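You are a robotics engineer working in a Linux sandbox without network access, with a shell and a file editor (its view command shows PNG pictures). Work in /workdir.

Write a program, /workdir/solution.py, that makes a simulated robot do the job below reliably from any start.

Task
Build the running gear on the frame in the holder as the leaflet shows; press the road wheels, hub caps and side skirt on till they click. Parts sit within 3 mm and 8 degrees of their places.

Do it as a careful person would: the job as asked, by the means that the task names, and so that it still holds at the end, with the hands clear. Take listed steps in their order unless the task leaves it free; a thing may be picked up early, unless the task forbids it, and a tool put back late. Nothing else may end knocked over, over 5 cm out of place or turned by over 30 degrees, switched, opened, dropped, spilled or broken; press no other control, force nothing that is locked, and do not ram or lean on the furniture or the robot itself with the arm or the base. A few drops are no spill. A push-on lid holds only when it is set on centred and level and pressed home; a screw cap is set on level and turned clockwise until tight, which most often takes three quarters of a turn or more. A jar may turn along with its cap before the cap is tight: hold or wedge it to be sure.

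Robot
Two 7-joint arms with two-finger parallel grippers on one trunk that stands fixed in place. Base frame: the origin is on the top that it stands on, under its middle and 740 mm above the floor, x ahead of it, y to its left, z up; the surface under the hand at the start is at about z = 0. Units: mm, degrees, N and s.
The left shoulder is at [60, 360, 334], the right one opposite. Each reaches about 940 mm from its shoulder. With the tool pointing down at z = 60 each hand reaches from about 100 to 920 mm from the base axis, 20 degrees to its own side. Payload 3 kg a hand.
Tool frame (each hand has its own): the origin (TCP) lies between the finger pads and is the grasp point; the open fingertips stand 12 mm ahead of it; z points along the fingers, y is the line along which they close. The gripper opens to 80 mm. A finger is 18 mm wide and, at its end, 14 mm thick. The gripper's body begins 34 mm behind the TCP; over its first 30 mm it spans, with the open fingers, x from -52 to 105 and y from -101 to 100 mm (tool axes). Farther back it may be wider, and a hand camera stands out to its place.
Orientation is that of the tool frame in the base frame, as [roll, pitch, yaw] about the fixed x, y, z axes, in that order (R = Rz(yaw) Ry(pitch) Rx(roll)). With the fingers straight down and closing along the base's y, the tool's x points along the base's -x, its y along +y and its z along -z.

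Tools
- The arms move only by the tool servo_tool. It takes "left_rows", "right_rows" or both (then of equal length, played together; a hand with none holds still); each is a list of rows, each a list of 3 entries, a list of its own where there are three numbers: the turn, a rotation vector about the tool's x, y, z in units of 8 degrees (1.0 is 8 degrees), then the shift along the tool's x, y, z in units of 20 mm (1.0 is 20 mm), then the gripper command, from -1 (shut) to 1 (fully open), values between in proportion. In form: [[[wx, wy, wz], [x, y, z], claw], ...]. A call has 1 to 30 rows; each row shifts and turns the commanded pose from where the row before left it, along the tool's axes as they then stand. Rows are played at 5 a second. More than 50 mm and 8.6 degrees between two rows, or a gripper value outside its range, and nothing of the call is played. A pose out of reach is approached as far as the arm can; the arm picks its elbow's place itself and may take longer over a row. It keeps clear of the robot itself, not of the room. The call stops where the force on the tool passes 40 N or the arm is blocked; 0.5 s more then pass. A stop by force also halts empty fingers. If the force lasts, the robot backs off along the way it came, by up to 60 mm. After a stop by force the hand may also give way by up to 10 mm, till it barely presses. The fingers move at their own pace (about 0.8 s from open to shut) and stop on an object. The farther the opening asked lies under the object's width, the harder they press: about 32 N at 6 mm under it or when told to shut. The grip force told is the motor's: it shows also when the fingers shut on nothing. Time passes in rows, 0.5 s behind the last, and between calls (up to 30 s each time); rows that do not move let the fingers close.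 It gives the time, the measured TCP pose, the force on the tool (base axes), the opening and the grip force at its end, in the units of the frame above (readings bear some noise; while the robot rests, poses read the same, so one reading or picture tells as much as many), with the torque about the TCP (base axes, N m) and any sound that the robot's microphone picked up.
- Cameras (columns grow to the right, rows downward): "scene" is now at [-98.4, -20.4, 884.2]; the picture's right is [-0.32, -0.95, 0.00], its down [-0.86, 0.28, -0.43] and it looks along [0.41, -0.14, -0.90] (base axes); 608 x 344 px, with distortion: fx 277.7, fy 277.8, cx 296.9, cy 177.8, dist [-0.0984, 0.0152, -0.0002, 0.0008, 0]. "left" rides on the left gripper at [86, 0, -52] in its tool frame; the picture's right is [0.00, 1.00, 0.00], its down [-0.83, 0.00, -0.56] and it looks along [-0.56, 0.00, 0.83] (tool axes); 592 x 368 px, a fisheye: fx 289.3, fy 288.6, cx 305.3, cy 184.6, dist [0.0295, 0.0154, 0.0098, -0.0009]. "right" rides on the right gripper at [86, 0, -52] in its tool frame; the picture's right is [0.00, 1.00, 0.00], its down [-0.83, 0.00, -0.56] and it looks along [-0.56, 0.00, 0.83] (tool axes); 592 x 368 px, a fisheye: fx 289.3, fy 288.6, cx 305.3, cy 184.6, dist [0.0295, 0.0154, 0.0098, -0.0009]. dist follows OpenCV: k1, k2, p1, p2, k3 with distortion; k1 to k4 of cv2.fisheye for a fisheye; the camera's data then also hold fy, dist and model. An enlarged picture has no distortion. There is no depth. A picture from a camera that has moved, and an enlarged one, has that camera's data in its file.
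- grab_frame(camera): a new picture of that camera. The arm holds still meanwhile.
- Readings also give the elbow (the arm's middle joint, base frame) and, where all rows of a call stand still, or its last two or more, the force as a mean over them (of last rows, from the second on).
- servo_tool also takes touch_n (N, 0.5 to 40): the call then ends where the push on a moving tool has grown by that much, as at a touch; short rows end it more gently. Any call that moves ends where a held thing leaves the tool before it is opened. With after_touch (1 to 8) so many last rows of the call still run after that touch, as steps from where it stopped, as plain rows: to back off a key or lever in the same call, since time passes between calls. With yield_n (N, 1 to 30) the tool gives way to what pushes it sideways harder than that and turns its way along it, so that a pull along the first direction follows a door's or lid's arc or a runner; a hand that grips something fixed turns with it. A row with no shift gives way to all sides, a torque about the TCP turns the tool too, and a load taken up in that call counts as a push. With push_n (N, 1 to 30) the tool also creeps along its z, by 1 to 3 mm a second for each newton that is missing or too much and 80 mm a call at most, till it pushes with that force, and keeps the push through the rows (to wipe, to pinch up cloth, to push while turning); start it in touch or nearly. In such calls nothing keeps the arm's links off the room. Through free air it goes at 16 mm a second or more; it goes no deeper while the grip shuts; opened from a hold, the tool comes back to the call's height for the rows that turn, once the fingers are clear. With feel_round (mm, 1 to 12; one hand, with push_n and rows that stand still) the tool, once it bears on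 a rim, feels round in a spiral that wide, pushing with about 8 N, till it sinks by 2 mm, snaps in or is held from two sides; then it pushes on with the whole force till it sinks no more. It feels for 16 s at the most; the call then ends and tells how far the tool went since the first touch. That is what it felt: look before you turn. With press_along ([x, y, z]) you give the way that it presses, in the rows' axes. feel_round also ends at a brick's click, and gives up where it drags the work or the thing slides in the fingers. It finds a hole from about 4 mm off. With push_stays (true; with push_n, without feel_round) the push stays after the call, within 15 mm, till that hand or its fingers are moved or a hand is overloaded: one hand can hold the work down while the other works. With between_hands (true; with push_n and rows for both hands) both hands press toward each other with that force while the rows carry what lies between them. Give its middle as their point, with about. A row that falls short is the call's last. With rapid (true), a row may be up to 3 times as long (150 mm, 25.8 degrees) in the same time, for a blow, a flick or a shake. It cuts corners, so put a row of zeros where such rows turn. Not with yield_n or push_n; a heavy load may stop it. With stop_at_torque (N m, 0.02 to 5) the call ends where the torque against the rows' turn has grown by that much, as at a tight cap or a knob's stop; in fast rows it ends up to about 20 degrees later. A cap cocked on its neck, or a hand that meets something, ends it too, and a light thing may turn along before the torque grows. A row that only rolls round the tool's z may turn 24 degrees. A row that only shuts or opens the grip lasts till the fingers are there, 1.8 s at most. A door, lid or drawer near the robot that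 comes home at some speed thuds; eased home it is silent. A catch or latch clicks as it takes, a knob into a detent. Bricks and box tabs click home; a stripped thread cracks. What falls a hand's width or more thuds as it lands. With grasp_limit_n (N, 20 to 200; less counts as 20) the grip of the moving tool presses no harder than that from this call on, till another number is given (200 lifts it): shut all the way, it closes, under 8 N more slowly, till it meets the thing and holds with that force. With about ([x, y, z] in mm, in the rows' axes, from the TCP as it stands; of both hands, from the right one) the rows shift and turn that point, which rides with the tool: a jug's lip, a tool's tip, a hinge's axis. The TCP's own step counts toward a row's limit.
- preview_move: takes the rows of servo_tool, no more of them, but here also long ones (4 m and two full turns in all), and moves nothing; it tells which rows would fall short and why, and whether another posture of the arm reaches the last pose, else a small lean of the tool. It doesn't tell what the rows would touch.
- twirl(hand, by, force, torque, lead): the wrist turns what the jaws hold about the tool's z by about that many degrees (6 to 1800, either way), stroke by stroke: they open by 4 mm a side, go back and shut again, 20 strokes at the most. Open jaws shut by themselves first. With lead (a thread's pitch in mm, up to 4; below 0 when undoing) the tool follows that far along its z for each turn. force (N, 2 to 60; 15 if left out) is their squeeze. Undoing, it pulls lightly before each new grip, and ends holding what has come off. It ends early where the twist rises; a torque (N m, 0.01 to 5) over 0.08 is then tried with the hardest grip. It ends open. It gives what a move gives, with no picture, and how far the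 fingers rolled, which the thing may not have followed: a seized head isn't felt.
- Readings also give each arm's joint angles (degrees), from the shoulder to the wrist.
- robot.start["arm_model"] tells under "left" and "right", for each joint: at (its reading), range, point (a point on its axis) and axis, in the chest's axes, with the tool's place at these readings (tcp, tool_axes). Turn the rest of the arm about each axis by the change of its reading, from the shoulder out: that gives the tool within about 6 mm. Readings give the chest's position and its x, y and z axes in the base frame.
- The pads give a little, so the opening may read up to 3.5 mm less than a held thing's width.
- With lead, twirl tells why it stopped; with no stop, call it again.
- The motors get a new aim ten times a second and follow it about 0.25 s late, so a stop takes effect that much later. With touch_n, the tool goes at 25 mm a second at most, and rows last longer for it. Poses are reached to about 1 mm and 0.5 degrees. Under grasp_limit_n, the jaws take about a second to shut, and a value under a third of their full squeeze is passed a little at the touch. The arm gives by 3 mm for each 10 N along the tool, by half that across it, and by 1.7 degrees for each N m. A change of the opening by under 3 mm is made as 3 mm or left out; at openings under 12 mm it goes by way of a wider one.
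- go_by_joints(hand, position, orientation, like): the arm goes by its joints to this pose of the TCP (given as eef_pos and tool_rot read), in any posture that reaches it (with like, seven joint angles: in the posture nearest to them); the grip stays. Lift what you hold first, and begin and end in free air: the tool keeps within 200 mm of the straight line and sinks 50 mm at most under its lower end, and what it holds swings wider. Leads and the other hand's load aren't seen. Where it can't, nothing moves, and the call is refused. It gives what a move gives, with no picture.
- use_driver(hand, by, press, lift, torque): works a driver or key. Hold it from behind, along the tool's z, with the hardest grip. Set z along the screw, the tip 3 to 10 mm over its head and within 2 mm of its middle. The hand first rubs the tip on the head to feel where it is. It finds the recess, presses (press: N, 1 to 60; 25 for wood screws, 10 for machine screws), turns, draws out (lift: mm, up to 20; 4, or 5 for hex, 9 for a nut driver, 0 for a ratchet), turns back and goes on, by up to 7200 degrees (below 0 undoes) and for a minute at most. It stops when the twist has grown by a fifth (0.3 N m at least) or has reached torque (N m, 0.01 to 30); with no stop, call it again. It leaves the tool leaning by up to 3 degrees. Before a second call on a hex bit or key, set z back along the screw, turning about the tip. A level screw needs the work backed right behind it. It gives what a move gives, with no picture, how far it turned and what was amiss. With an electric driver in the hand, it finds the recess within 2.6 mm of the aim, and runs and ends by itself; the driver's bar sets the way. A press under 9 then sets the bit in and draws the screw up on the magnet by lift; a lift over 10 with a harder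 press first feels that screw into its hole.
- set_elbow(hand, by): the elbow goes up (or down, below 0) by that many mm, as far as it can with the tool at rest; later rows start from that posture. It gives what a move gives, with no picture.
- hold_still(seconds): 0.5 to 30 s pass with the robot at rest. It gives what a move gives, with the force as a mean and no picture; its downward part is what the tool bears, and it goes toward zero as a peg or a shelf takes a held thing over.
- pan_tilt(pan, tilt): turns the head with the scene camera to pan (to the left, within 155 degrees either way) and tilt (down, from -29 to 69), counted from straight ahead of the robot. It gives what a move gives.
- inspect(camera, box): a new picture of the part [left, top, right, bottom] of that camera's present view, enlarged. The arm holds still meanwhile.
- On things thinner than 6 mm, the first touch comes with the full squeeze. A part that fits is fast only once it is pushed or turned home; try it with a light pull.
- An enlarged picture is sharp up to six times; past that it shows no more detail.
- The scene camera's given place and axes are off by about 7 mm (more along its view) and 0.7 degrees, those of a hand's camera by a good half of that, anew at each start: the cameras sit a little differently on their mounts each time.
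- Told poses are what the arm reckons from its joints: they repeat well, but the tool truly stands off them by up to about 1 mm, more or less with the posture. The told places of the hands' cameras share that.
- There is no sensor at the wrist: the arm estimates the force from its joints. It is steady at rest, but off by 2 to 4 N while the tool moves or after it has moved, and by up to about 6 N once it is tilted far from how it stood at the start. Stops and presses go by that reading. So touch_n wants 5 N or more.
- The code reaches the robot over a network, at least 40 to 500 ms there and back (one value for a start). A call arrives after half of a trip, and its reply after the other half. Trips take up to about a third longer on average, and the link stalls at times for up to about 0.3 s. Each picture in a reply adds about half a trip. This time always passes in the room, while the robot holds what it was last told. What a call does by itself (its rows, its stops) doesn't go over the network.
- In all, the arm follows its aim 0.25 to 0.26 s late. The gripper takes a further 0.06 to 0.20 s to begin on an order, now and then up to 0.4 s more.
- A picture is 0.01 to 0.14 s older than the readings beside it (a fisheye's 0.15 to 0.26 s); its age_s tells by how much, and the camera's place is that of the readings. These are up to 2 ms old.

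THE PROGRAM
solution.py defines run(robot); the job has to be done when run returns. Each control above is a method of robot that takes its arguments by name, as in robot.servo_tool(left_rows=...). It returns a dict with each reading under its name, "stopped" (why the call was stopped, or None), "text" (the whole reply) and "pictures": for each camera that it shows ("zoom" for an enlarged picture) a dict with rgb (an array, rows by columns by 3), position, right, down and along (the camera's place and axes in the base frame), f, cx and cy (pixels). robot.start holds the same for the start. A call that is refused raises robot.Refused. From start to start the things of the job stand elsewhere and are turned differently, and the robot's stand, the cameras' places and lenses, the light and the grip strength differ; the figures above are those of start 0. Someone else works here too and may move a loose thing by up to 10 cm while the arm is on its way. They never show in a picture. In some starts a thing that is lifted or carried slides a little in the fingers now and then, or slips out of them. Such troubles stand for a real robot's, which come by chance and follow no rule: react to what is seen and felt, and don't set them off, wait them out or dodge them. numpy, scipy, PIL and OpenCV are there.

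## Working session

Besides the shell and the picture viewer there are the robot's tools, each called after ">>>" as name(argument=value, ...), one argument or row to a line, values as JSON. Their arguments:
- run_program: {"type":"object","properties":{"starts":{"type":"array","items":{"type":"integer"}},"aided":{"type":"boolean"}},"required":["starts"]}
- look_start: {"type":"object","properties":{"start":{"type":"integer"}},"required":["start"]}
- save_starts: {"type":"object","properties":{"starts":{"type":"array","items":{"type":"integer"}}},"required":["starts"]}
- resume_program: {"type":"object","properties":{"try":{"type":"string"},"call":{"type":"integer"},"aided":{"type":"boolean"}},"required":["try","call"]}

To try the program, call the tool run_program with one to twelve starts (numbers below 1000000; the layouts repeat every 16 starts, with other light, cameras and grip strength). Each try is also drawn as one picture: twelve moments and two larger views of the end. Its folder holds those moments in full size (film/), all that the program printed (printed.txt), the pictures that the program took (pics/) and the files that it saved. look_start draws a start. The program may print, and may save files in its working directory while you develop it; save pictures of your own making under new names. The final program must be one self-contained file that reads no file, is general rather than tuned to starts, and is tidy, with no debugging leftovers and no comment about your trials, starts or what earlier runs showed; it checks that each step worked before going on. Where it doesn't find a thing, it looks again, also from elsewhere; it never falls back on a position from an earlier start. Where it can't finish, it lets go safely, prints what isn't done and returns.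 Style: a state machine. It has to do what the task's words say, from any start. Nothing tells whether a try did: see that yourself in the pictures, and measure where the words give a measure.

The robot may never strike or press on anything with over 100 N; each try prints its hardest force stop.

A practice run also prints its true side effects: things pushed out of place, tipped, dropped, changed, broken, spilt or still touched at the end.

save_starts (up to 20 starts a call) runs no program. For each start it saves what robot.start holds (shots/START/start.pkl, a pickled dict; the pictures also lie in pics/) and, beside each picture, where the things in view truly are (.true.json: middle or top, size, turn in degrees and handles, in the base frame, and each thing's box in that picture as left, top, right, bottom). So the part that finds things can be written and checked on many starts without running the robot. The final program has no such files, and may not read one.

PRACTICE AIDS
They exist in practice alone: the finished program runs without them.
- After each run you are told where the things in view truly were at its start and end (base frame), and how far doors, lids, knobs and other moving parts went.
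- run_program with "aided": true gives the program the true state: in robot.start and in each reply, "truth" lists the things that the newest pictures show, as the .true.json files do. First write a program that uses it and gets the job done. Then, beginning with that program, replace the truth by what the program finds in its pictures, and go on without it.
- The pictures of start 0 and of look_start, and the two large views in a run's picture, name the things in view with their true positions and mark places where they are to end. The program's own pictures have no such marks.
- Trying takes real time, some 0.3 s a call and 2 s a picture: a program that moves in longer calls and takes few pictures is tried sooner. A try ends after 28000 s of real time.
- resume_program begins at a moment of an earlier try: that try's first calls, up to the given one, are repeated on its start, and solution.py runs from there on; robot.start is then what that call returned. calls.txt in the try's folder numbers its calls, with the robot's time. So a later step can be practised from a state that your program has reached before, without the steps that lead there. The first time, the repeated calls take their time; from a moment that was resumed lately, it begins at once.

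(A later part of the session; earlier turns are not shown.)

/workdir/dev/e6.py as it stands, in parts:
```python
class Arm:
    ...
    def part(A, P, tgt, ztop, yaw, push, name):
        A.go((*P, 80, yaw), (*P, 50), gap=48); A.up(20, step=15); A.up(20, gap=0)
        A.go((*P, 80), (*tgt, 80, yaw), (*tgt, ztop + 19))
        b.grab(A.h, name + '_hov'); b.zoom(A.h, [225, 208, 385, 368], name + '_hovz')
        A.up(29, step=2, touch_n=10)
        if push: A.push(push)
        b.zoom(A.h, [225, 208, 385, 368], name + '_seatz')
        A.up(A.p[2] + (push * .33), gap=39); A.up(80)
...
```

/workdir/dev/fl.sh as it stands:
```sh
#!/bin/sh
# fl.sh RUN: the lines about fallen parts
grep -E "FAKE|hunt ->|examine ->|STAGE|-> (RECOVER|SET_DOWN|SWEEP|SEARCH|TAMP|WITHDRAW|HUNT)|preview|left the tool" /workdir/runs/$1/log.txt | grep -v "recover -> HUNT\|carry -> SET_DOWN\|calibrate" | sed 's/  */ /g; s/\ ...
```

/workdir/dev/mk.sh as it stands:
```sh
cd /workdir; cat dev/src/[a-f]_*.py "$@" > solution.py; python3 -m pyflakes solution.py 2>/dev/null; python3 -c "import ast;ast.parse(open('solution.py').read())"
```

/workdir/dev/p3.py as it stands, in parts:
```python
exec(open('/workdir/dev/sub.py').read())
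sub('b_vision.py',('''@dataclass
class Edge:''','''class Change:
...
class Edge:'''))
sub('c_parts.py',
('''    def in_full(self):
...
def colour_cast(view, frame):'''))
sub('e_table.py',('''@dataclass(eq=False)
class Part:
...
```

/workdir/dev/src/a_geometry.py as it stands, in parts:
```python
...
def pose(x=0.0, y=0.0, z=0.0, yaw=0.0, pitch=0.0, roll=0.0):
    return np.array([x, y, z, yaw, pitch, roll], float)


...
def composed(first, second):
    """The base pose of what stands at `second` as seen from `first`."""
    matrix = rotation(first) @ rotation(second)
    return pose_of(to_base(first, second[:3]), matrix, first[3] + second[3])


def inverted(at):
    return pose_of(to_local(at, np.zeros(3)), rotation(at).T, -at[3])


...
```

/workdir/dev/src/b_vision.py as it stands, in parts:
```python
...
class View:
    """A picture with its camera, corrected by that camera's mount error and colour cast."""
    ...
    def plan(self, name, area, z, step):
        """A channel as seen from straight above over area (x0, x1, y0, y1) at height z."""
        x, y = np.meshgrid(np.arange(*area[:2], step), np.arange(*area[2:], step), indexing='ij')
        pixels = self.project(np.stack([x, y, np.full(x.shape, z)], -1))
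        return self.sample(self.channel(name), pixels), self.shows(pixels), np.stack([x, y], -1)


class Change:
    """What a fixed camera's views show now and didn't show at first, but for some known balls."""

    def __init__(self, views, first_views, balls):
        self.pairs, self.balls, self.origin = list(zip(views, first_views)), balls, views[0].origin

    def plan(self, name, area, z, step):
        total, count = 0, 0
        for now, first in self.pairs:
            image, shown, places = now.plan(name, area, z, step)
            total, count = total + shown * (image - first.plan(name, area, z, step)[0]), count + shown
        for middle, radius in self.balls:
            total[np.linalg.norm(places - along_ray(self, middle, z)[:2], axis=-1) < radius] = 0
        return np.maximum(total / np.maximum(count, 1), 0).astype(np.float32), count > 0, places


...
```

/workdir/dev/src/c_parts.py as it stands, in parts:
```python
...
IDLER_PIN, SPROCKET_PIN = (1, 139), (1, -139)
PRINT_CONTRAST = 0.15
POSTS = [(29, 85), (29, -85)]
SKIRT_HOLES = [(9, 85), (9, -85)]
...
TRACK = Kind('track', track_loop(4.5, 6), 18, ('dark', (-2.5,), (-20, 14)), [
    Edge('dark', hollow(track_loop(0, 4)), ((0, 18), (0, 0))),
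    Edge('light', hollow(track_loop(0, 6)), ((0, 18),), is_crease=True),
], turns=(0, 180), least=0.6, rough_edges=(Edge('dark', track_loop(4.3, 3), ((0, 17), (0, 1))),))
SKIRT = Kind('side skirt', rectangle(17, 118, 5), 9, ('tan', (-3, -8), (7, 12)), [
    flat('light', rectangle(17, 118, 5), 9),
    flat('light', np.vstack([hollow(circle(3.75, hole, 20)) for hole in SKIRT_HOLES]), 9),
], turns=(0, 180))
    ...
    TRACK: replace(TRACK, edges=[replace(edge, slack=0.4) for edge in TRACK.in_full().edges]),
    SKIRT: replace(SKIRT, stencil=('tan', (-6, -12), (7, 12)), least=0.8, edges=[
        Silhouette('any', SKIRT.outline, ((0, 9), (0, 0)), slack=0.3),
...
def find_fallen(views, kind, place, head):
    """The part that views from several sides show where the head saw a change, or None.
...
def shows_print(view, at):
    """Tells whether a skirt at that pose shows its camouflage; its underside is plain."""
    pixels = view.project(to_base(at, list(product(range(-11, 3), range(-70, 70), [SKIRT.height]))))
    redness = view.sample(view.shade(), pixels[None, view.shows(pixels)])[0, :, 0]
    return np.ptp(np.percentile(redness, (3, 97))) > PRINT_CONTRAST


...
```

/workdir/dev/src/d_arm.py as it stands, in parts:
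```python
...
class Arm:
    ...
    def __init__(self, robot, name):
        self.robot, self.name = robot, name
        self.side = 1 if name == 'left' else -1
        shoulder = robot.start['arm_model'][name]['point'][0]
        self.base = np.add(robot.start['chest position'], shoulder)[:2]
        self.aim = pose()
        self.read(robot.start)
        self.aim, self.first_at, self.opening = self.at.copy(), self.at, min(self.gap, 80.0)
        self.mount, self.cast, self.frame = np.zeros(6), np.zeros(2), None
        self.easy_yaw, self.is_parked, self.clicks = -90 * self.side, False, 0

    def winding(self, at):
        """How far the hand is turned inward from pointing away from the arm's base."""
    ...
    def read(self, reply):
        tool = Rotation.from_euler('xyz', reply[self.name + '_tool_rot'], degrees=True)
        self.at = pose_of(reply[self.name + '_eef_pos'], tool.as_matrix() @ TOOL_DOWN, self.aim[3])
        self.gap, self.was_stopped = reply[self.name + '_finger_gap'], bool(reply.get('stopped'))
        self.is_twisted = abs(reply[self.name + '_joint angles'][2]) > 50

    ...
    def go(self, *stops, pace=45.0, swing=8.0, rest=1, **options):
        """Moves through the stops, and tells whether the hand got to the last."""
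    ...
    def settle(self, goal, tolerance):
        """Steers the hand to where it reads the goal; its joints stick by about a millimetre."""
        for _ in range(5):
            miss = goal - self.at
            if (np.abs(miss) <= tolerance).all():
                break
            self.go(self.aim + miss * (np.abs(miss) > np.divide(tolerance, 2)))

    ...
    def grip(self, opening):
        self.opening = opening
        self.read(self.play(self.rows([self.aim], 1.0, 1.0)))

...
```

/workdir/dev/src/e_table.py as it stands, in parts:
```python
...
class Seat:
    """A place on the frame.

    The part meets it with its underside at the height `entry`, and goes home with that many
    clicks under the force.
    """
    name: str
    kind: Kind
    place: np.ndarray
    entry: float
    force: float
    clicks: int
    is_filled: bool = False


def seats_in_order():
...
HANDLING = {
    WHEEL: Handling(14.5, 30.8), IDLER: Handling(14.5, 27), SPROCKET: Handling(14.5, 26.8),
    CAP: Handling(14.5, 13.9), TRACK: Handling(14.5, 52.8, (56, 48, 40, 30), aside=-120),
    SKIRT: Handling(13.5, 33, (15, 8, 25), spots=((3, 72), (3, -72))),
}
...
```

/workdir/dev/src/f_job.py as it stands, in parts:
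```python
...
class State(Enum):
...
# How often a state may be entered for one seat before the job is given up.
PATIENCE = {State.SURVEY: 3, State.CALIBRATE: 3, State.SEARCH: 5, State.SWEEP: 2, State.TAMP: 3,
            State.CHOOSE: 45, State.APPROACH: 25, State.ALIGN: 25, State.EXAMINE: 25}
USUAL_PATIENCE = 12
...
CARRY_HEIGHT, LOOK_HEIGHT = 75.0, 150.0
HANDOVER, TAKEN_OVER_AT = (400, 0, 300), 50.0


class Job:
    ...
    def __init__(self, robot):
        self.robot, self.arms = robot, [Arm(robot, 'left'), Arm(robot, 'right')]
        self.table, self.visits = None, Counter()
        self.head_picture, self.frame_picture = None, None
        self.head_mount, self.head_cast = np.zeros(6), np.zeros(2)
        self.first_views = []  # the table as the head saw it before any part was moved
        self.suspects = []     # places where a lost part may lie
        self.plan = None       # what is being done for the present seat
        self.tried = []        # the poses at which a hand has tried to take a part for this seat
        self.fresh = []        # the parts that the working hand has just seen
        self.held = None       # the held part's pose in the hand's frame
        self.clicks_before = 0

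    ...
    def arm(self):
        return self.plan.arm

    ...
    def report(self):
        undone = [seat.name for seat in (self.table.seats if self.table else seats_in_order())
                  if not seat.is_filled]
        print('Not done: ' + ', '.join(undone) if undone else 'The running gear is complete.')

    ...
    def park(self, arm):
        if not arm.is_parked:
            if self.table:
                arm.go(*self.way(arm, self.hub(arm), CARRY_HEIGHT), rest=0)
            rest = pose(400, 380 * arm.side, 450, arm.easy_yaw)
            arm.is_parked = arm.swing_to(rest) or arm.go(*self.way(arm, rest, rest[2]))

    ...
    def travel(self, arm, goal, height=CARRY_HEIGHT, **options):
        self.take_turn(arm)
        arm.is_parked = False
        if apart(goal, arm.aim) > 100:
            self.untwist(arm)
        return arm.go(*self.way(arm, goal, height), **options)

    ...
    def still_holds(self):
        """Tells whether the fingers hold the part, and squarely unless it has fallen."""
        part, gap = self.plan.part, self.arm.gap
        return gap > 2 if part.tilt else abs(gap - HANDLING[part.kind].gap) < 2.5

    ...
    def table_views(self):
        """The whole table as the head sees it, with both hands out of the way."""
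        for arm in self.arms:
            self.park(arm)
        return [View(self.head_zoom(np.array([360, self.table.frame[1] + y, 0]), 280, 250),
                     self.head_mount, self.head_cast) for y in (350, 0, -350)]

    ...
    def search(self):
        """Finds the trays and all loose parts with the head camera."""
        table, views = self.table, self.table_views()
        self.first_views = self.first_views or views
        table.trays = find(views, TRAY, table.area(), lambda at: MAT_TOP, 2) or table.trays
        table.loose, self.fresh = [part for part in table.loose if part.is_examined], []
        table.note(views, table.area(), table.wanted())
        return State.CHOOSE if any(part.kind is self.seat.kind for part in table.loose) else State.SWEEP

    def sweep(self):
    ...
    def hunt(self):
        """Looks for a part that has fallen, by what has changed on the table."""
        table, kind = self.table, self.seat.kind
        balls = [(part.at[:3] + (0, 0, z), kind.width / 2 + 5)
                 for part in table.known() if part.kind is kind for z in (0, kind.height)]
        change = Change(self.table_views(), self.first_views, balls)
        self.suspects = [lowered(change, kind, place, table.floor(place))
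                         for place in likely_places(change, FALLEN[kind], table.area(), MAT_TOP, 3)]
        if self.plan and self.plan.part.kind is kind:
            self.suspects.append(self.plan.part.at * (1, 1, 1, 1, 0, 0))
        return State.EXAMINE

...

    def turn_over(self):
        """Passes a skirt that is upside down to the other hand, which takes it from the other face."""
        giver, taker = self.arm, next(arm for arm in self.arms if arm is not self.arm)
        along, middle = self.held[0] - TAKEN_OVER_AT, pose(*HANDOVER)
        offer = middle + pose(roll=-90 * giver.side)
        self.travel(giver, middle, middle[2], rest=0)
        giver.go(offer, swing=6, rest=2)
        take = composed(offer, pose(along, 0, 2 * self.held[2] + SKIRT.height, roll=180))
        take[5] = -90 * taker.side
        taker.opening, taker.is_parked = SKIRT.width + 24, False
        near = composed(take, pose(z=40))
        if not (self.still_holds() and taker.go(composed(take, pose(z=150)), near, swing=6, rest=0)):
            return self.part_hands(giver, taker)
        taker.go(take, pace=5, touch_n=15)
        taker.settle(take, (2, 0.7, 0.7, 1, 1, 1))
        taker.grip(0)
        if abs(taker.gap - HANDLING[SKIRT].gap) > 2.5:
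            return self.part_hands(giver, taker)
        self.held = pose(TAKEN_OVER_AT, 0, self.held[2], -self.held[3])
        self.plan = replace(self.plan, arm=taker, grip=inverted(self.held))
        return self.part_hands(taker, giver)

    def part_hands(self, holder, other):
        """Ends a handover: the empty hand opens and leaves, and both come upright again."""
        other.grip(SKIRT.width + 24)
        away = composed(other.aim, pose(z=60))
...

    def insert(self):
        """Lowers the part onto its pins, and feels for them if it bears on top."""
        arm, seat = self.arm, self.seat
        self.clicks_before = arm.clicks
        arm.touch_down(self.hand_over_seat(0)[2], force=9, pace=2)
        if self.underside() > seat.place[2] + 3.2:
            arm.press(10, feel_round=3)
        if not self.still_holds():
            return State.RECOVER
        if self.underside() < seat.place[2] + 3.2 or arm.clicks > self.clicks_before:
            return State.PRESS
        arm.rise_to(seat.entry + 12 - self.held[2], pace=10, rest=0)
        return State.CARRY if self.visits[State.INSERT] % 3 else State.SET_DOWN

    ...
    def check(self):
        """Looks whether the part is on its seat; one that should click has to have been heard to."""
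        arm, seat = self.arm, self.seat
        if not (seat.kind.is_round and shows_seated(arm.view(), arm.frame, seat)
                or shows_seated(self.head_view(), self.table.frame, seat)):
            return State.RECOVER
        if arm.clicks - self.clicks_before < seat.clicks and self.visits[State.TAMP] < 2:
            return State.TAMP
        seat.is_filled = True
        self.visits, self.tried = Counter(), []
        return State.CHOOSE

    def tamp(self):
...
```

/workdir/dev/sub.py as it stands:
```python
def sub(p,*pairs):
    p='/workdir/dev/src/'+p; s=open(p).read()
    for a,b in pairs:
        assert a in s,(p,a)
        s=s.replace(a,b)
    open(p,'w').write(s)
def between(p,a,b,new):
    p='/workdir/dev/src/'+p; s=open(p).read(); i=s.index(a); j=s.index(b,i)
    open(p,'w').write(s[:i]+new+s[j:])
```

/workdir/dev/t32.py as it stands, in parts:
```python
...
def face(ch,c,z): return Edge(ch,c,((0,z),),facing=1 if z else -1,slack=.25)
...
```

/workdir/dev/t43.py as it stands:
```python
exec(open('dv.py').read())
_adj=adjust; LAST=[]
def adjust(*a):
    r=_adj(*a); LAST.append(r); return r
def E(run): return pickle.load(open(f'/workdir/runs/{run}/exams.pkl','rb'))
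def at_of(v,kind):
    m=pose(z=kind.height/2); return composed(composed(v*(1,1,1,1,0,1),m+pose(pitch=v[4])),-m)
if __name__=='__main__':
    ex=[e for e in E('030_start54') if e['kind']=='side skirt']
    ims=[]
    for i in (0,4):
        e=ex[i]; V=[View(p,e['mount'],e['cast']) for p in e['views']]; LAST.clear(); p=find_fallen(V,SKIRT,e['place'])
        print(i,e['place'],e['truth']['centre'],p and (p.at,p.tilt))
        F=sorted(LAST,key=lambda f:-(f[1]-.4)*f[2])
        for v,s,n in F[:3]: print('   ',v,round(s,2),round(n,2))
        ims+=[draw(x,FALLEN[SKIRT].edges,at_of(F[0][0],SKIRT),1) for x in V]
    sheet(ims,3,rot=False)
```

View /workdir/runs/032_start52/film.png

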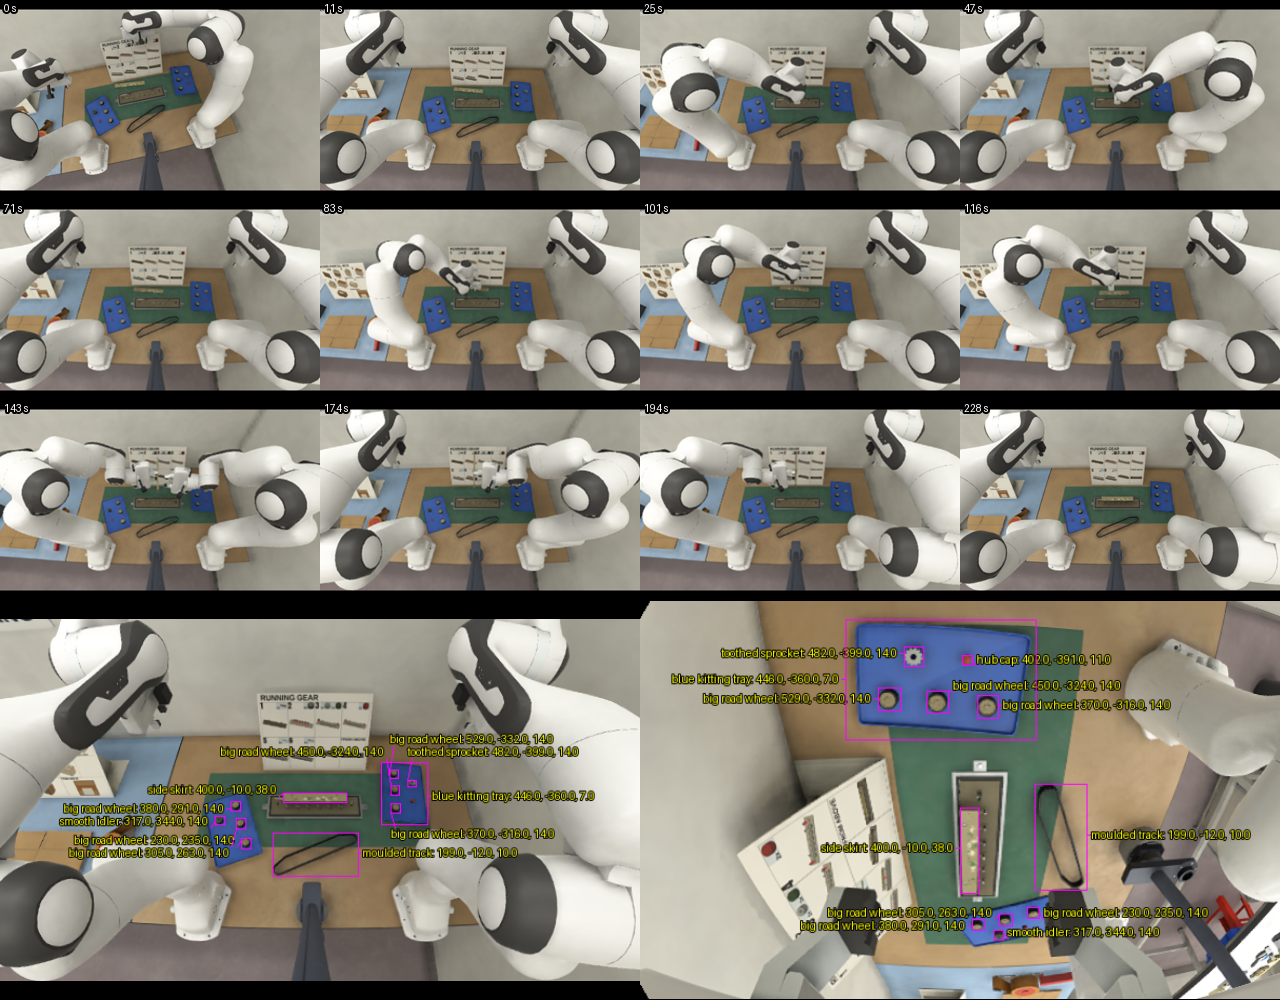

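```bash
cd /workdir/dev; cat > /tmp/p.py <<'EOF'
exec(open('/workdir/dev/sub.py').read())
between('f_job.py','    def turn_over(self):','    def insert(self):','''    def turn_over(self):
        """Passes a skirt that is upside down to the other hand, which takes it from the other face."""
        giver, taker = self.arm, next(arm for arm in self.arms if arm is not self.arm)
        (x, _, z, yaw), handling = self.held[:4], HANDLING[SKIRT]
        beside = 35 if x > 35 else -35
        offer = HANDOVER + pose(roll=-90 * giver.side)
        take = composed(offer, pose(beside, 0, z + SKIRT.height - handling.height, roll=180))
        self.travel(giver, HANDOVER, HANDOVER[2], rest=0)
        taker.opening, taker.is_parked = SKIRT.width + 24, False
        is_offered = giver.go(offer, swing=6) and self.still_holds()
        if is_offered and taker.go(composed(take, pose(z=150)), composed(take, pose(z=40)), swing=6, rest=0):
            taker.go(take, pace=5, touch_n=15)
            taker.settle(take, (2, 0.7, 0.7, 1, 1, 1))
            taker.grip(0)
        if abs(taker.gap - handling.gap) < 2.5:
            self.held = pose(x - beside, 0, -handling.height, -yaw)
            self.plan = replace(self.plan, arm=taker, grip=inverted(self.held))
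        idle = giver if self.arm is taker else taker
        idle.grip(SKIRT.width + 24)
        idle.go(composed(idle.aim, pose(z=60)), pace=15, rest=0)
        idle.is_parked = idle.go(idle.rest_pose, swing=6, rest=0)
        self.arm.go(HANDOVER, swing=6, rest=0)
        return State.CARRY

''')
sub('f_job.py',
("HANDOVER, TAKEN_OVER_AT = (400, 0, 300), 50.0\n","HANDOVER = pose(400, 0, 300)\n"),
("""            rest = pose(400, 380 * arm.side, 450, arm.easy_yaw)
""","""            rest = arm.rest_pose
"""),
("State.TAMP: 3,\n","State.TAMP: 3,\n            State.TURN_OVER: 4,"),
("State.TURN_OVER: 4,            State.CHOOSE","State.TURN_OVER: 4, State.CHOOSE"),
("""        undone = [seat.name for seat in (self.table.seats if self.table else seats_in_order())
                  if not seat.is_filled]
""","""        undone = [seat.name + (' (no click heard)' if seat.is_filled else '')
                  for seat in (self.table.seats if self.table else seats_in_order())
                  if not (seat.is_filled and seat.is_fast)]
"""),
("""        if arm.clicks - self.clicks_before < seat.clicks and self.visits[State.TAMP] < 2:
            return State.TAMP
""","""        seat.is_fast = arm.clicks - self.clicks_before >= seat.clicks
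        if not seat.is_fast and self.visits[State.TAMP] < 2:
            return State.TAMP
"""))
sub('e_table.py',("    is_filled: bool = False\n","    is_filled: bool = False\n    is_fast: bool = False\n"))
sub('d_arm.py',("""        self.easy_yaw, self.is_parked, self.clicks = -90 * self.side, False, 0
""","""        self.easy_yaw, self.is_parked, self.clicks = -90 * self.side, False, 0
        self.rest_pose = pose(400, 380 * self.side, 450, self.easy_yaw)
"""))
sub('c_parts.py',("PRINT_CONTRAST = 0.15\n",""),("> PRINT_CONTRAST","> 0.12"))
EOF
python3 /tmp/p.py; grep -n "def turn_over" -A3 src/f_job.py | head -5; grep -c "def insert" src/f_job.py; grep -c part_hands src/f_job.py
cat > t44.py <<'EOF'
exec(open('t43.py').read().split("if __name__")[0])
class H: origin=np.array([-100.,0,884])
for run in sorted(glob.glob('/workdir/runs/03*/exams.pkl')):
  run=run.split('/')[-2]
  if len(sys.argv)>1 and int(run[-1])%2!=int(sys.argv[1]): continue
  seen=set()
  for i,e in enumerate(E(run)):
    kind={'track':TRACK,'side skirt':SKIRT}.get(e['kind'])
    if kind is None or e['truth'] is None: continue
    t=e['truth']; c=np.array(t['centre'])-(0,0,kind.height/2)
    key=(*(np.round(e['place'][:2]/10)),*np.round(c/15))
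    if key in seen: continue
    seen.add(key)
    V=[View(p,e['mount'],e['cast']) for p in e['views']]; LAST.clear(); t0=time.time(); p=find_fallen(V,kind,e['place'],H); dt=time.time()-t0
    best=max(LAST,key=lambda f:(f[1]-.4)*f[2])
    print(run,i,kind.name[:5],'place',e['place'][:2].round(),'truth',c,t['yaw']+90,t['tilt'],'->',p and (p.at.round(),round(p.tilt)),f'{best[1]:.2f} {best[2]:.2f} {dt:.0f}s',flush=True)
EOF
(OMP_NUM_THREADS=1 python3 t44.py 0 > /tmp/o0 & OMP_NUM_THREADS=1 python3 t44.py 1 > /tmp/o1; wait); cat /tmp/o0 /tmp/o1 | sed 's/  */ /g; s/array//; s/\. / /g'
```

```text
435:    def turn_over(self):
436-        """Passes a skirt that is upside down to the other hand, which takes it from the other face."""
437-        giver, taker = self.arm, next(arm for arm in self.arms if arm is not self.arm)
438-        (x, _, z, yaw), handling = self.held[:4], HANDLING[SKIRT]
1
0
030_start48 6 track place [ 322 -123.] truth [ 324 -122 9.] 0.0 16 -> (([ 324., -121., 9., -0., -0., 0.]), -8) 0.70 0.82 21s
030_start52 5 track place [325 -41.] truth [324 -38 16.] 6.0 36 -> (([324., -37., 16., 6., -0., 0.]), -34) 0.68 0.82 20s
030_start52 6 track place [223 -35.] truth [318 -39 8.] 2.0 14 -> None 0.09 0.76 16s
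030_start52 7 track place [316 -38.] truth [318 -39 8.] 2.0 14 -> (([317., -35., 3., 2., -0., 0.]), -12) 0.55 0.83 18s
030_start54 5 track place [391 4.] truth [378 3 38.] -1.0 11 -> (([378., 4., 37., -1., -0., -2.]), -11) 0.70 0.83 17s
030_start54 6 track place [373 -1.] truth [372 3 28.] 0.0 5 -> (([371., 4., 29., -0., -0., -6.]), 0) 0.65 0.82 24s
030_start54 7 side place [547 -25.] truth [390 -11 36.5] 2.0 20 -> None 0.62 0.70 32s
030_start54 8 side place [469 -25.] truth [390 -11 36.5] 2.0 20 -> (([419., -2., 28., 0., 0., 0.]), 86) 0.72 0.72 30s
030_start54 11 side place [379 -13.] truth [378 -11 31.5] -3.0 1 -> (([377., -10., 31., -3., -0., 0.]), 0) 0.96 0.75 28s
030_start54 13 side place [547 -25.] truth [378 -11 31.5] -3.0 1 -> None 0.62 0.69 22s
030_start54 14 side place [469 -25.] truth [378 -11 31.5] -3.0 1 -> (([419., -33., 38., 180., -0., 0.]), -78) 0.78 0.65 26s
030_start58 4 track place [274 15.] truth [275 17 8.] 0.0 14 -> (([277., 15., 9., 0., -0., -0.]), 0) 0.61 0.81 17s
031_start48 0 track place [ 313 -129.] truth [ 317 -132 8.] 3.0 14 -> (([ 316., -131., 9., 3., -0., -0.]), -12) 0.62 0.80 11s
031_start48 1 side place [448 -96.] truth [453 -95 1.5] 1.0 180 -> (([452., -95., 1., 181., -0., 0.]), 0) 0.82 0.73 19s
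031_start48 2 side place [ 451 -126.] truth [453 -95 1.5] 1.0 180 -> (([452., -94., 1., 181., -0., 0.]), 0) 0.84 0.77 24s
031_start48 3 side place [448 -66.] truth [453 -95 1.5] 1.0 180 -> (([452., -94., 1., 181., -0., 0.]), 0) 0.80 0.70 24s
031_start52 0 track place [373 -14.] truth [380 -10 16.] 0.0 0 -> None 0.41 0.81 17s
031_start52 1 track place [334 -62.] truth [380 -10 16.] 0.0 0 -> None 0.31 0.80 14s
031_start52 2 track place [334 40.] truth [380 -10 16.] 0.0 0 -> None 0.29 0.79 15s
031_start52 3 track place [198 -12.] truth [201 -17 1.] 202.0 1 -> (([200., -15., 2., 202., 0., 1.]), 0) 0.85 0.75 12s
031_start52 4 side place [448 25.] truth [452 26 1.5] 0.0 0 -> (([451., 26., 1., -0., -0., 0.]), 0) 0.83 0.75 19s
031_start52 5 side place [448 -5.] truth [452 26 1.5] 0.0 0 -> (([413., -0., 19., 180., 0., 0.]), 21) 0.74 0.74 18s
031_start58 0 track place [151 12.] truth [157 14 1.] 136.0 179 -> (([157., 14., 1., -44., -0., 1.]), 0) 0.83 0.79 10s
031_start58 1 side place [382 -9.] truth [359 -9 41.5] -3.0 0 -> (([360., -10., 41., -3., 0., 0.]), 0) 0.95 0.74 17s
031_start58 2 side place [382 21.] truth [359 -9 41.5] -3.0 0 -> (([359., -8., 41., -3., -0., -0.]), 0) 0.97 0.79 17s
031_start58 3 side place [379 -39.] truth [359 -9 41.5] -3.0 0 -> (([360., -10., 41., -3., -0., 0.]), 0) 0.94 0.79 15s
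031_start58 4 side place [199 -70.] truth [359 -9 41.5] -3.0 0 -> None 0.23 0.65 22s
030_start55 1 track place [331 26.] truth [332 26 16.] 2.0 36 -> (([332., 26., 15., 1., -0., 0.]), -34) 0.77 0.83 19s
030_start55 2 track place [319 26.] truth [320 28 8.] -1.0 14 -> (([319., 28., 8., -1., -0., 0.]), -12) 0.66 0.80 19s
031_start53 0 track place [367 -10.] truth [375 -9 14.] 0.0 0 -> (([376., -7., 11., -0., 0., 0.]), 0) 0.59 0.83 17s
031_start53 1 side place [448 13.] truth [449 10 7.5] -6.0 11 -> (([449., 9., 7., -6., 0., -1.]), 12) 0.93 0.75 25s
031_start55 0 track place [334 41.] truth [334 43 16.] 0.0 36 -> (([333., 43., 16., 0., -0., 0.]), -34) 0.78 0.82 20s
031_start55 1 side place [445 44.] truth [451 44 1.5] 0.0 0 -> (([449., 44., 7., 0., 0., 0.]), 23) 0.86 0.75 28s
031_start57 0 track place [220 -41.] truth [226 -43 2.] -3.0 0 -> (([225., -44., 2., -3., -0., -0.]), 0) 0.82 0.80 21s
031_start57 1 side place [280 64.] truth [283 64 1.5] 169.0 180 -> (([283., 64., 1., -11., -0., -0.]), 0) 0.86 0.76 28s
031_start57 2 side place [316 13.] truth [317 13 5.5] 180.0 168 -> (([317., 14., 5., -0., -0., 0.]), -13) 0.94 0.76 33s
```

```bash
cd /workdir; sed -i "s/(7, 12)), least=0.8, edges/(7, 12)), least=0.86, edges/" dev/src/c_parts.py; cat > /tmp/cfg.py <<'EOF'
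SEED = 3
CHANCE = lambda kind: 0 if kind.is_round else 1
EOF
sh dev/mk.sh dev/dbg.py dev/tumble.py /tmp/cfg.py; python3 -c "import ast;ast.parse(open('solution.py').read())"
```

```text
(no output)
```

>>> run_program(
  starts=[48,57,58,49,50,51],
  aided=true,
)

```text
start 48: the program ran to its end; ended at 847 s after 443 calls; force stops 1, the hardest at 40 N; side effects: none; picture: runs/033_start48/film.png
truly, at the start (base frame, mm): smooth idler middle [336.0, 248.0, 14.0], turned -92.0 degrees; toothed sprocket middle [428.0, -461.0, 14.0], turned -76.0 degrees; moulded track middle [244.0, -63.0, 11.0], turned 88.0 degrees; big road wheel middle [213.0, 180.0, 14.0], turned -92.0 degrees; big road wheel middle [293.0, 177.0, 14.0], turned -92.0 degrees; big road wheel middle [373.0, 175.0, 14.0], turned -92.0 degrees; big road wheel middle [294.0, -419.0, 14.0], turned -76.0 degrees; big road wheel middle [372.0, -400.0, 14.0], turned -76.0 degrees; big road wheel middle [450.0, -381.0, 14.0], turned -76.0 degrees; hub cap middle [350.0, -480.0, 11.0], turned -76.0 degrees; side skirt middle [487.0, -78.0, 6.0], turned -83.0 degrees; leaflet middle [643.0, -85.0, 133.0], turned -89.0 degrees; track side frame middle [380.0, -110.0, 25.0], turned -90.0 degrees; blue kitting tray middle [294.0, 213.0, 7.0], turned -92.0 degrees; blue kitting tray middle [381.0, -435.0, 7.0], turned -76.0 degrees
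truly, at the end (base frame, mm): smooth idler middle [381.0, 28.0, 23.0], turned -92.0 degrees; toothed sprocket middle [381.0, -250.0, 23.0], turned -80.0 degrees; moulded track middle [373.0, -111.0, 23.0], turned -90.0 degrees; big road wheel middle [369.0, -170.0, 23.0], turned -92.0 degrees; big road wheel middle [369.0, -50.0, 23.0], turned -92.0 degrees; big road wheel middle [369.0, -90.0, 23.0], turned -92.0 degrees; big road wheel middle [369.0, -210.0, 23.0], turned -107.0 degrees; big road wheel middle [369.0, -10.0, 23.0], turned -60.0 degrees; big road wheel middle [369.0, -130.0, 23.0], turned -76.0 degrees; hub cap middle [381.0, -249.0, 37.0], turned -92.0 degrees; hub cap middle [381.0, 29.0, 37.0], turned -76.0 degrees; side skirt middle [400.0, -110.0, 38.0], turned -90.0 degrees; blue kitting tray middle [381.0, -435.0, 7.0], turned -76.0 degrees
The running gear is complete.

start 57: the program ran to its end; ended at 771 s after 464 calls; force stops 0; side effects: none; picture: runs/033_start57/film.png
truly, at the start (base frame, mm): smooth idler middle [357.0, 362.0, 14.0], turned -69.0 degrees; toothed sprocket middle [408.0, -406.0, 14.0], turned -92.0 degrees; moulded track middle [230.0, -55.0, 11.0], turned -92.0 degrees; big road wheel middle [271.0, 251.0, 14.0], turned -69.0 degrees; big road wheel middle [346.0, 280.0, 14.0], turned -69.0 degrees; big road wheel middle [420.0, 309.0, 14.0], turned -69.0 degrees; big road wheel middle [291.0, -330.0, 14.0], turned -92.0 degrees; big road wheel middle [371.0, -333.0, 14.0], turned -92.0 degrees; big road wheel middle [451.0, -335.0, 14.0], turned -92.0 degrees; hub cap middle [282.0, 332.0, 11.0], turned -69.0 degrees; hub cap middle [328.0, -403.0, 11.0], turned -92.0 degrees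; side skirt middle [495.0, 37.0, 6.0], turned 88.0 degrees; leaflet middle [650.0, -41.0, 133.0], turned -90.0 degrees; blue kitting tray middle [332.0, 313.0, 7.0], turned -69.0 degrees; track side frame middle [380.0, -10.0, 25.0], turned -90.0 degrees
truly, at the end (base frame, mm): smooth idler middle [381.0, 129.0, 23.0], turned -69.0 degrees; toothed sprocket middle [380.0, -149.0, 23.0], turned -96.0 degrees; moulded track middle [374.0, -10.0, 23.0], turned -90.0 degrees; big road wheel middle [369.0, -70.0, 23.0], turned -71.0 degrees; big road wheel middle [369.0, 50.0, 23.0], turned -69.0 degrees; big road wheel middle [369.0, 90.0, 23.0], turned -37.0 degrees; big road wheel middle [369.0, -110.0, 23.0], turned -108.0 degrees; big road wheel middle [369.0, 10.0, 23.0], turned -92.0 degrees; big road wheel middle [369.0, -30.0, 23.0], turned -92.0 degrees; hub cap middle [381.0, 129.0, 37.0], turned -73.0 degrees; hub cap middle [381.0, -149.0, 37.0], turned -122.0 degrees; side skirt middle [400.0, -10.0, 38.0], turned -90.0 degrees; blue kitting tray middle [370.0, -369.0, 7.0], turned -92.0 degrees
The running gear is complete.

start 58: the program ran to its end; ended at 767 s after 449 calls; force stops 1, the hardest at 40 N; side effects: none; picture: runs/033_start58/film.png
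truly, at the start (base frame, mm): smooth idler middle [437.0, 356.0, 14.0], turned -100.0 degrees; toothed sprocket middle [315.0, -369.0, 14.0], turned -93.0 degrees; moulded track middle [120.0, 72.0, 9.0], turned 85.0 degrees; big road wheel middle [306.0, 307.0, 14.0], turned -100.0 degrees; big road wheel middle [385.0, 292.0, 14.0], turned -100.0 degrees; big road wheel middle [463.0, 277.0, 14.0], turned -100.0 degrees; big road wheel middle [199.0, -290.0, 14.0], turned -93.0 degrees; big road wheel middle [279.0, -295.0, 14.0], turned -93.0 degrees; big road wheel middle [359.0, -300.0, 14.0], turned -93.0 degrees; hub cap middle [359.0, 370.0, 11.0], turned -100.0 degrees; side skirt middle [427.0, -96.0, 6.0], turned 104.0 degrees; leaflet middle [597.0, -30.0, 133.0], turned -92.0 degrees; blue kitting tray middle [391.0, 327.0, 7.0], turned -100.0 degrees; track side frame middle [330.0, -10.0, 25.0], turned -90.0 degrees
truly, at the end (base frame, mm): smooth idler middle [331.0, 129.0, 23.0], turned -101.0 degrees; toothed sprocket middle [331.0, -148.0, 23.0], turned -95.0 degrees; moulded track middle [325.0, -8.0, 23.0], turned -90.0 degrees; big road wheel middle [319.0, -70.0, 23.0], turned -103.0 degrees; big road wheel middle [319.0, 50.0, 23.0], turned -103.0 degrees; big road wheel middle [319.0, 90.0, 23.0], turned -87.0 degrees; big road wheel middle [319.0, -110.0, 23.0], turned -80.0 degrees; big road wheel middle [319.0, -30.0, 23.0], turned -94.0 degrees; big road wheel middle [319.0, 10.0, 23.0], turned -94.0 degrees; hub cap middle [331.0, 129.0, 37.0], turned -103.0 degrees; hub cap middle [331.0, -149.0, 37.0], turned -37.0 degrees; side skirt middle [350.0, -10.0, 38.0], turned -90.0 degrees; blue kitting tray middle [391.0, 327.0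, 7.0], turned -100.0 degrees
The running gear is complete.

start 49: the program ran to its end; ended at 779 s after 434 calls; force stops 1, the hardest at 40 N; side effects: none; picture: runs/033_start49/film.png
truly, at the start (base frame, mm): smooth idler middle [423.0, 333.0, 14.0], turned -87.0 degrees; toothed sprocket middle [463.0, -362.0, 14.0], turned -85.0 degrees; moulded track middle [184.0, 42.0, 9.0], turned 93.0 degrees; big road wheel middle [308.0, 254.0, 14.0], turned -87.0 degrees; big road wheel middle [388.0, 259.0, 14.0], turned -87.0 degrees; big road wheel middle [468.0, 264.0, 14.0], turned -87.0 degrees; big road wheel middle [338.0, -301.0, 14.0], turned -85.0 degrees; big road wheel middle [417.0, -294.0, 14.0], turned -85.0 degrees; big road wheel middle [497.0, -287.0, 14.0], turned -85.0 degrees; hub cap middle [343.0, 328.0, 11.0], turned -87.0 degrees; hub cap middle [384.0, -369.0, 11.0], turned -85.0 degrees; side skirt middle [501.0, 15.0, 6.0], turned 98.0 degrees; leaflet middle [650.0, 10.0, 133.0], turned -91.0 degrees; blue kitting tray middle [385.0, 295.0, 7.0], turned -87.0 degrees; track side frame middle [380.0, -10.0, 25.0], turned -90.0 degrees
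truly, at the end (base frame, mm): smooth idler middle [380.0, 129.0, 23.0], turned -86.0 degrees; toothed sprocket middle [381.0, -149.0, 23.0], turned -97.0 degrees; moulded track middle [373.0, -10.0, 23.0], turned -90.0 degrees; big road wheel middle [369.0, 90.0, 23.0], turned -70.0 degrees; big road wheel middle [369.0, -110.0, 23.0], turned -86.0 degrees; big road wheel middle [369.0, 10.0, 23.0], turned -86.0 degrees; big road wheel middle [369.0, -70.0, 23.0], turned -85.0 degrees; big road wheel middle [369.0, 50.0, 23.0], turned -84.0 degrees; big road wheel middle [369.0, -30.0, 23.0], turned -84.0 degrees; hub cap middle [381.0, 129.0, 37.0], turned -86.0 degrees; hub cap middle [381.0, -149.0, 37.0], turned -84.0 degrees; side skirt middle [351.0, -5.0, 36.0], turned -84.0 degrees; blue kitting tray middle [420.0, -330.0, 7.0], turned -85.0 degrees
Not done: side skirt

start 50: the program ran to its end; ended at 714 s after 405 calls; force stops 0; side effects: none; picture: runs/033_start50/film.png
truly, at the start (base frame, mm): smooth idler middle [398.0, 272.0, 14.0], turned -112.0 degrees; toothed sprocket middle [515.0, -436.0, 14.0], turned -87.0 degrees; moulded track middle [132.0, -104.0, 9.0], turned -97.0 degrees; big road wheel middle [259.0, 250.0, 14.0], turned -112.0 degrees; big road wheel middle [334.0, 221.0, 14.0], turned -112.0 degrees; big road wheel middle [408.0, 191.0, 14.0], turned -112.0 degrees; big road wheel middle [391.0, -370.0, 14.0], turned -87.0 degrees; big road wheel middle [471.0, -366.0, 14.0], turned -87.0 degrees; big road wheel middle [551.0, -362.0, 14.0], turned -87.0 degrees; hub cap middle [323.0, 302.0, 11.0], turned -112.0 degrees; hub cap middle [435.0, -440.0, 11.0], turned -87.0 degrees; side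 skirt middle [465.0, -63.0, 6.0], turned -82.0 degrees; leaflet middle [648.0, -59.0, 133.0], turned -92.0 degrees; track side frame middle [380.0, -60.0, 25.0], turned -90.0 degrees; blue kitting tray middle [347.0, 254.0, 7.0], turned -112.0 degrees
truly, at the end (base frame, mm): smooth idler middle [381.0, 79.0, 23.0], turned -112.0 degrees; toothed sprocket middle [381.0, -198.0, 23.0], turned -96.0 degrees; moulded track middle [374.0, -59.0, 23.0], turned -90.0 degrees; big road wheel middle [369.0, -120.0, 23.0], turned -111.0 degrees; big road wheel middle [369.0, -40.0, 23.0], turned -111.0 degrees; big road wheel middle [369.0, 0.0, 23.0], turned -112.0 degrees; big road wheel middle [369.0, -160.0, 23.0], turned -129.0 degrees; big road wheel middle [369.0, 40.0, 23.0], turned -71.0 degrees; big road wheel middle [369.0, -80.0, 23.0], turned -87.0 degrees; hub cap middle [381.0, -199.0, 37.0], turned -107.0 degrees; hub cap middle [381.0, 79.0, 37.0], turned -87.0 degrees; side skirt middle [390.0, -52.0, 41.0], turned -91.0 degrees
Not done: side skirt

start 51: the program ran to its end; ended at 706 s after 393 calls; force stops 0; side effects: none; picture: runs/033_start51/film.png
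truly, at the start (base frame, mm): smooth idler middle [466.0, 369.0, 14.0], turned -82.0 degrees; toothed sprocket middle [420.0, -396.0, 14.0], turned -86.0 degrees; moulded track middle [130.0, -7.0, 9.0], turned -81.0 degrees; big road wheel middle [357.0, 282.0, 14.0], turned -82.0 degrees; big road wheel middle [436.0, 293.0, 14.0], turned -82.0 degrees; big road wheel middle [515.0, 303.0, 14.0], turned -82.0 degrees; big road wheel middle [296.0, -332.0, 14.0], turned -86.0 degrees; big road wheel middle [375.0, -327.0, 14.0], turned -86.0 degrees; big road wheel middle [455.0, -322.0, 14.0], turned -86.0 degrees; hub cap middle [387.0, 359.0, 11.0], turned -82.0 degrees; hub cap middle [340.0, -401.0, 11.0], turned -86.0 degrees; side skirt middle [284.0, 13.0, 6.0], turned -84.0 degrees; leaflet middle [644.0, -17.0, 133.0], turned -89.0 degrees; blue kitting tray middle [431.0, 328.0, 7.0], turned -82.0 degrees; track side frame middle [380.0, -10.0, 25.0], turned -90.0 degrees
truly, at the end (base frame, mm): smooth idler middle [381.0, 129.0, 23.0], turned -82.0 degrees; toothed sprocket middle [382.0, -149.0, 23.0], turned -95.0 degrees; moulded track middle [374.0, -10.0, 23.0], turned -90.0 degrees; big road wheel middle [369.0, 10.0, 23.0], turned -81.0 degrees; big road wheel middle [369.0, 50.0, 23.0], turned -82.0 degrees; big road wheel middle [369.0, 90.0, 23.0], turned -66.0 degrees; big road wheel middle [369.0, -110.0, 23.0], turned -102.0 degrees; hub cap middle [381.0, 129.0, 37.0], turned -99.0 degrees; hub cap middle [381.0, -149.0, 37.0], turned -103.0 degrees; side skirt middle [358.0, 1.0, 36.0], turned -84.0 degrees; blue kitting tray middle [378.0, -363.0, 7.0], turned -86.0 degrees
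Not done: side skirt
```

```bash
cd /workdir; for s in 49 50 51; do echo == $s; dev/fl.sh 033_start$s 170 | awk '/tumble side/{p=1} p' | head -16; done; grep -c "turn_over" runs/033_*/log.txt; grep -H "passed its limit" runs/033_*/log.txt | sed 's/  */ /g' | cut -c1-120
```

```text
== 49
 FAKE tumble side skirt from [349 9 83 -90 0 0 ]
 612 #384-389 hunt -> EXAMINE [199 75 2 3 ] [202 9 2 3 ] [217 36 2 3 ] [250 19 2 205 ]
 FAKE truth [351 -5 31.5] yaw 6 tilt 0
 625 #389-396 examine -> EXAMINE 
 FAKE truth [351 -5 31.5] yaw 6 tilt 0
 659 #396-403 examine -> EXAMINE 
 FAKE truth [351 -5 31.5] yaw 6 tilt 0
 695 #403-410 examine -> EXAMINE 
 FAKE truth [351 -5 31.5] yaw 6 tilt 0
 726 #410-417 examine -> EXAMINE 
 726 #417-417 examine -> SEARCH 
 753 #422-422 choose -> SEARCH side skirt SEAT left part [250 19 2 205 ] start [256 5 15 -245 0 0 ] open 50 room 17 end [400 4 46 -90 0 0 ] tilt 0>0
 753 #425-425 choose -> SEARCH side skirt SEAT left part [250 19 2 205 ] start [256 5 15 -245 0 0 ] open 50 room 17 end [400 4 46 -90 0 0 ] tilt 0>0
 753 #428-428 choose -> SEARCH side skirt SEAT left part [250 19 2 205 ] start [256 5 15 -245 0 0 ] open 50 room 17 end [400 4 46 -90 0 0 ] tilt 0>0
 753 #431-431 choose -> SEARCH side skirt SEAT left part [250 19 2 205 ] start [256 5 15 -245 0 0 ] open 50 room 17 end [400 4 46 -90 0 0 ] tilt 0>0
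 753 #434-434 choose -> SEARCH side skirt SEAT left part [250 19 2 205 ] start [256 5 15 -245 0 0 ] open 50 room 17 end [400 4 46 -90 0 0 ] tilt 0>0
== 50
 FAKE tumble side skirt from [392 -75 83 89 0 0 ]
 519 #347-352 hunt -> EXAMINE [145 -147 2 -9 ] [154 -66 2 -6 ] [163 -108 2 -6 ] [464 -61 2 7.4]
 FAKE truth [390 -52 36.5] yaw -1 tilt 19
 532 #352-359 examine -> EXAMINE 
 FAKE truth [390 -52 36.5] yaw -1 tilt 19
 574 #359-368 examine -> EXAMINE 
 FAKE truth [390 -52 36.5] yaw -1 tilt 19
 608 #368-375 examine -> EXAMINE 
 FAKE truth [390 -52 36.5] yaw -1 tilt 19
 642 #375-382 examine -> EXAMINE 
 642 #382-382 examine -> SEARCH 
 671 #382-387 search -> SWEEP 
 685 #391-391 choose -> SEARCH side skirt SEAT right part [464 -61 2 7.4] start [467 -86 15 97 0 0 ] open 40 room 2 end [399 -84 46 89 0 0 ] tilt 0>0
 692 #391-396 search -> SWEEP 
 706 #400-400 choose -> SEARCH side skirt SEAT right part [464 -61 2 7.4] start [467 -86 15 97 0 0 ] open 40 room 2 end [399 -84 46 89 0 0 ] tilt 0>0
 713 #400-405 search -> SWEEP 
== 51
 FAKE tumble side skirt from [355 16 83 -90 0 0 ]
 523 #337-342 hunt -> EXAMINE [154 -46 2 9 ] [142 34 2 9 ] [151 -16 2 9 ] [283 13 2 5.8]
 FAKE truth [358 1 31.5] yaw 6 tilt 1
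 538 #342-349 examine -> EXAMINE 
 FAKE truth [358 1 31.5] yaw 6 tilt 1
 575 #349-358 examine -> EXAMINE 
 FAKE truth [358 1 31.5] yaw 6 tilt 1
 619 #358-367 examine -> EXAMINE 
 FAKE truth [358 1 31.5] yaw 6 tilt 1
 660 #367-376 examine -> EXAMINE 
 660 #376-376 examine -> SEARCH 
 684 #381-381 choose -> SEARCH side skirt SEAT left part [283 13 2 5.8] start [281 28 15 -84 0 0 ] open 50 room 8 end [400 5 46 -90 0 0 ] tilt 0>0
 684 #384-384 choose -> SEARCH side skirt SEAT left part [283 13 2 5.8] start [281 28 15 -84 0 0 ] open 50 room 8 end [400 5 46 -90 0 0 ] tilt 0>0
 684 #387-387 choose -> SEARCH side skirt SEAT left part [283 13 2 5.8] start [281 28 15 -84 0 0 ] open 50 room 8 end [400 5 46 -90 0 0 ] tilt 0>0
 684 #390-390 choose -> SEARCH side skirt SEAT left part [283 13 2 5.8] start [281 28 15 -84 0 0 ] open 50 room 8 end [400 5 46 -90 0 0 ] tilt 0>0
 684 #393-393 choose -> SEARCH side skirt SEAT left part [283 13 2 5.8] start [281 28 15 -84 0 0 ] open 50 room 8 end [400 5 46 -90 0 0 ] tilt 0>0
runs/033_start48/log.txt:1
runs/033_start49/log.txt:0
runs/033_start50/log.txt:0
runs/033_start51/log.txt:0
runs/033_start57/log.txt:0
runs/033_start58/log.txt:1
runs/033_start48/log.txt: #97 {} pos [368.9 -8.9 29.8] F [1.5 0.1 2.4] gap 30.6 heard None stop stopped in row 2 (right 
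runs/033_start49/log.txt: #126 {} pos [368.5 -31.5 27.7] F [0.9 2.1 0.4] gap 31.0 heard None stop stopped in row 2 (righ
runs/033_start58/log.txt: #121 {} pos [318.9 -30.2 28. ] F [-0.6 -0.9 0.2] gap 31.1 heard None stop stopped in row 2 (le
```

```bash
cd /workdir/dev; cat > /tmp/p.py <<'EOF'
exec(open('/workdir/dev/sub.py').read())
sub('f_job.py',
("        self.first_views = []  # the table as the head saw it before any part was moved\n","        self.earlier_views = []  # the table as the head saw it before the present part was moved\n"),
("        self.first_views = self.first_views or views\n","        self.earlier_views = self.earlier_views or views\n"),
("self.table_views(), self.first_views, balls","self.table_views(), self.earlier_views, balls"),
("""        return State.CHOOSE if any(part.kind is self.seat.kind for part in table.loose) else State.SWEEP
""","""        if self.visits[State.SEARCH] == 3:
            return State.HUNT
        return State.CHOOSE if any(part.kind is self.seat.kind for part in table.loose) else State.SWEEP
"""),
("""        seat.is_filled = True
        self.visits""","""        seat.is_filled = True
        if seat.kind is TRACK:
            self.earlier_views = self.table_views()
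        self.visits"""))
sub('b_vision.py',
("didn't show at first, but","didn't show earlier, but"),
("def __init__(self, views, first_views, balls):","def __init__(self, views, earlier_views, balls):"),
("list(zip(views, first_views))","list(zip(views, earlier_views))"),
("for now, first in self.pairs","for now, earlier in self.pairs"),
("(image - first.plan(","(image - earlier.plan("))
EOF
python3 /tmp/p.py; cd ..; cat > /tmp/cfg.py <<'EOF'
SEED = 3
CHANCE = lambda kind: 0 if kind.is_round else 1
EOF
sh dev/mk.sh dev/dbg.py dev/tumble.py /tmp/cfg.py; python3 -c "import ast;ast.parse(open('solution.py').read())"
```

```text
(no output)
```

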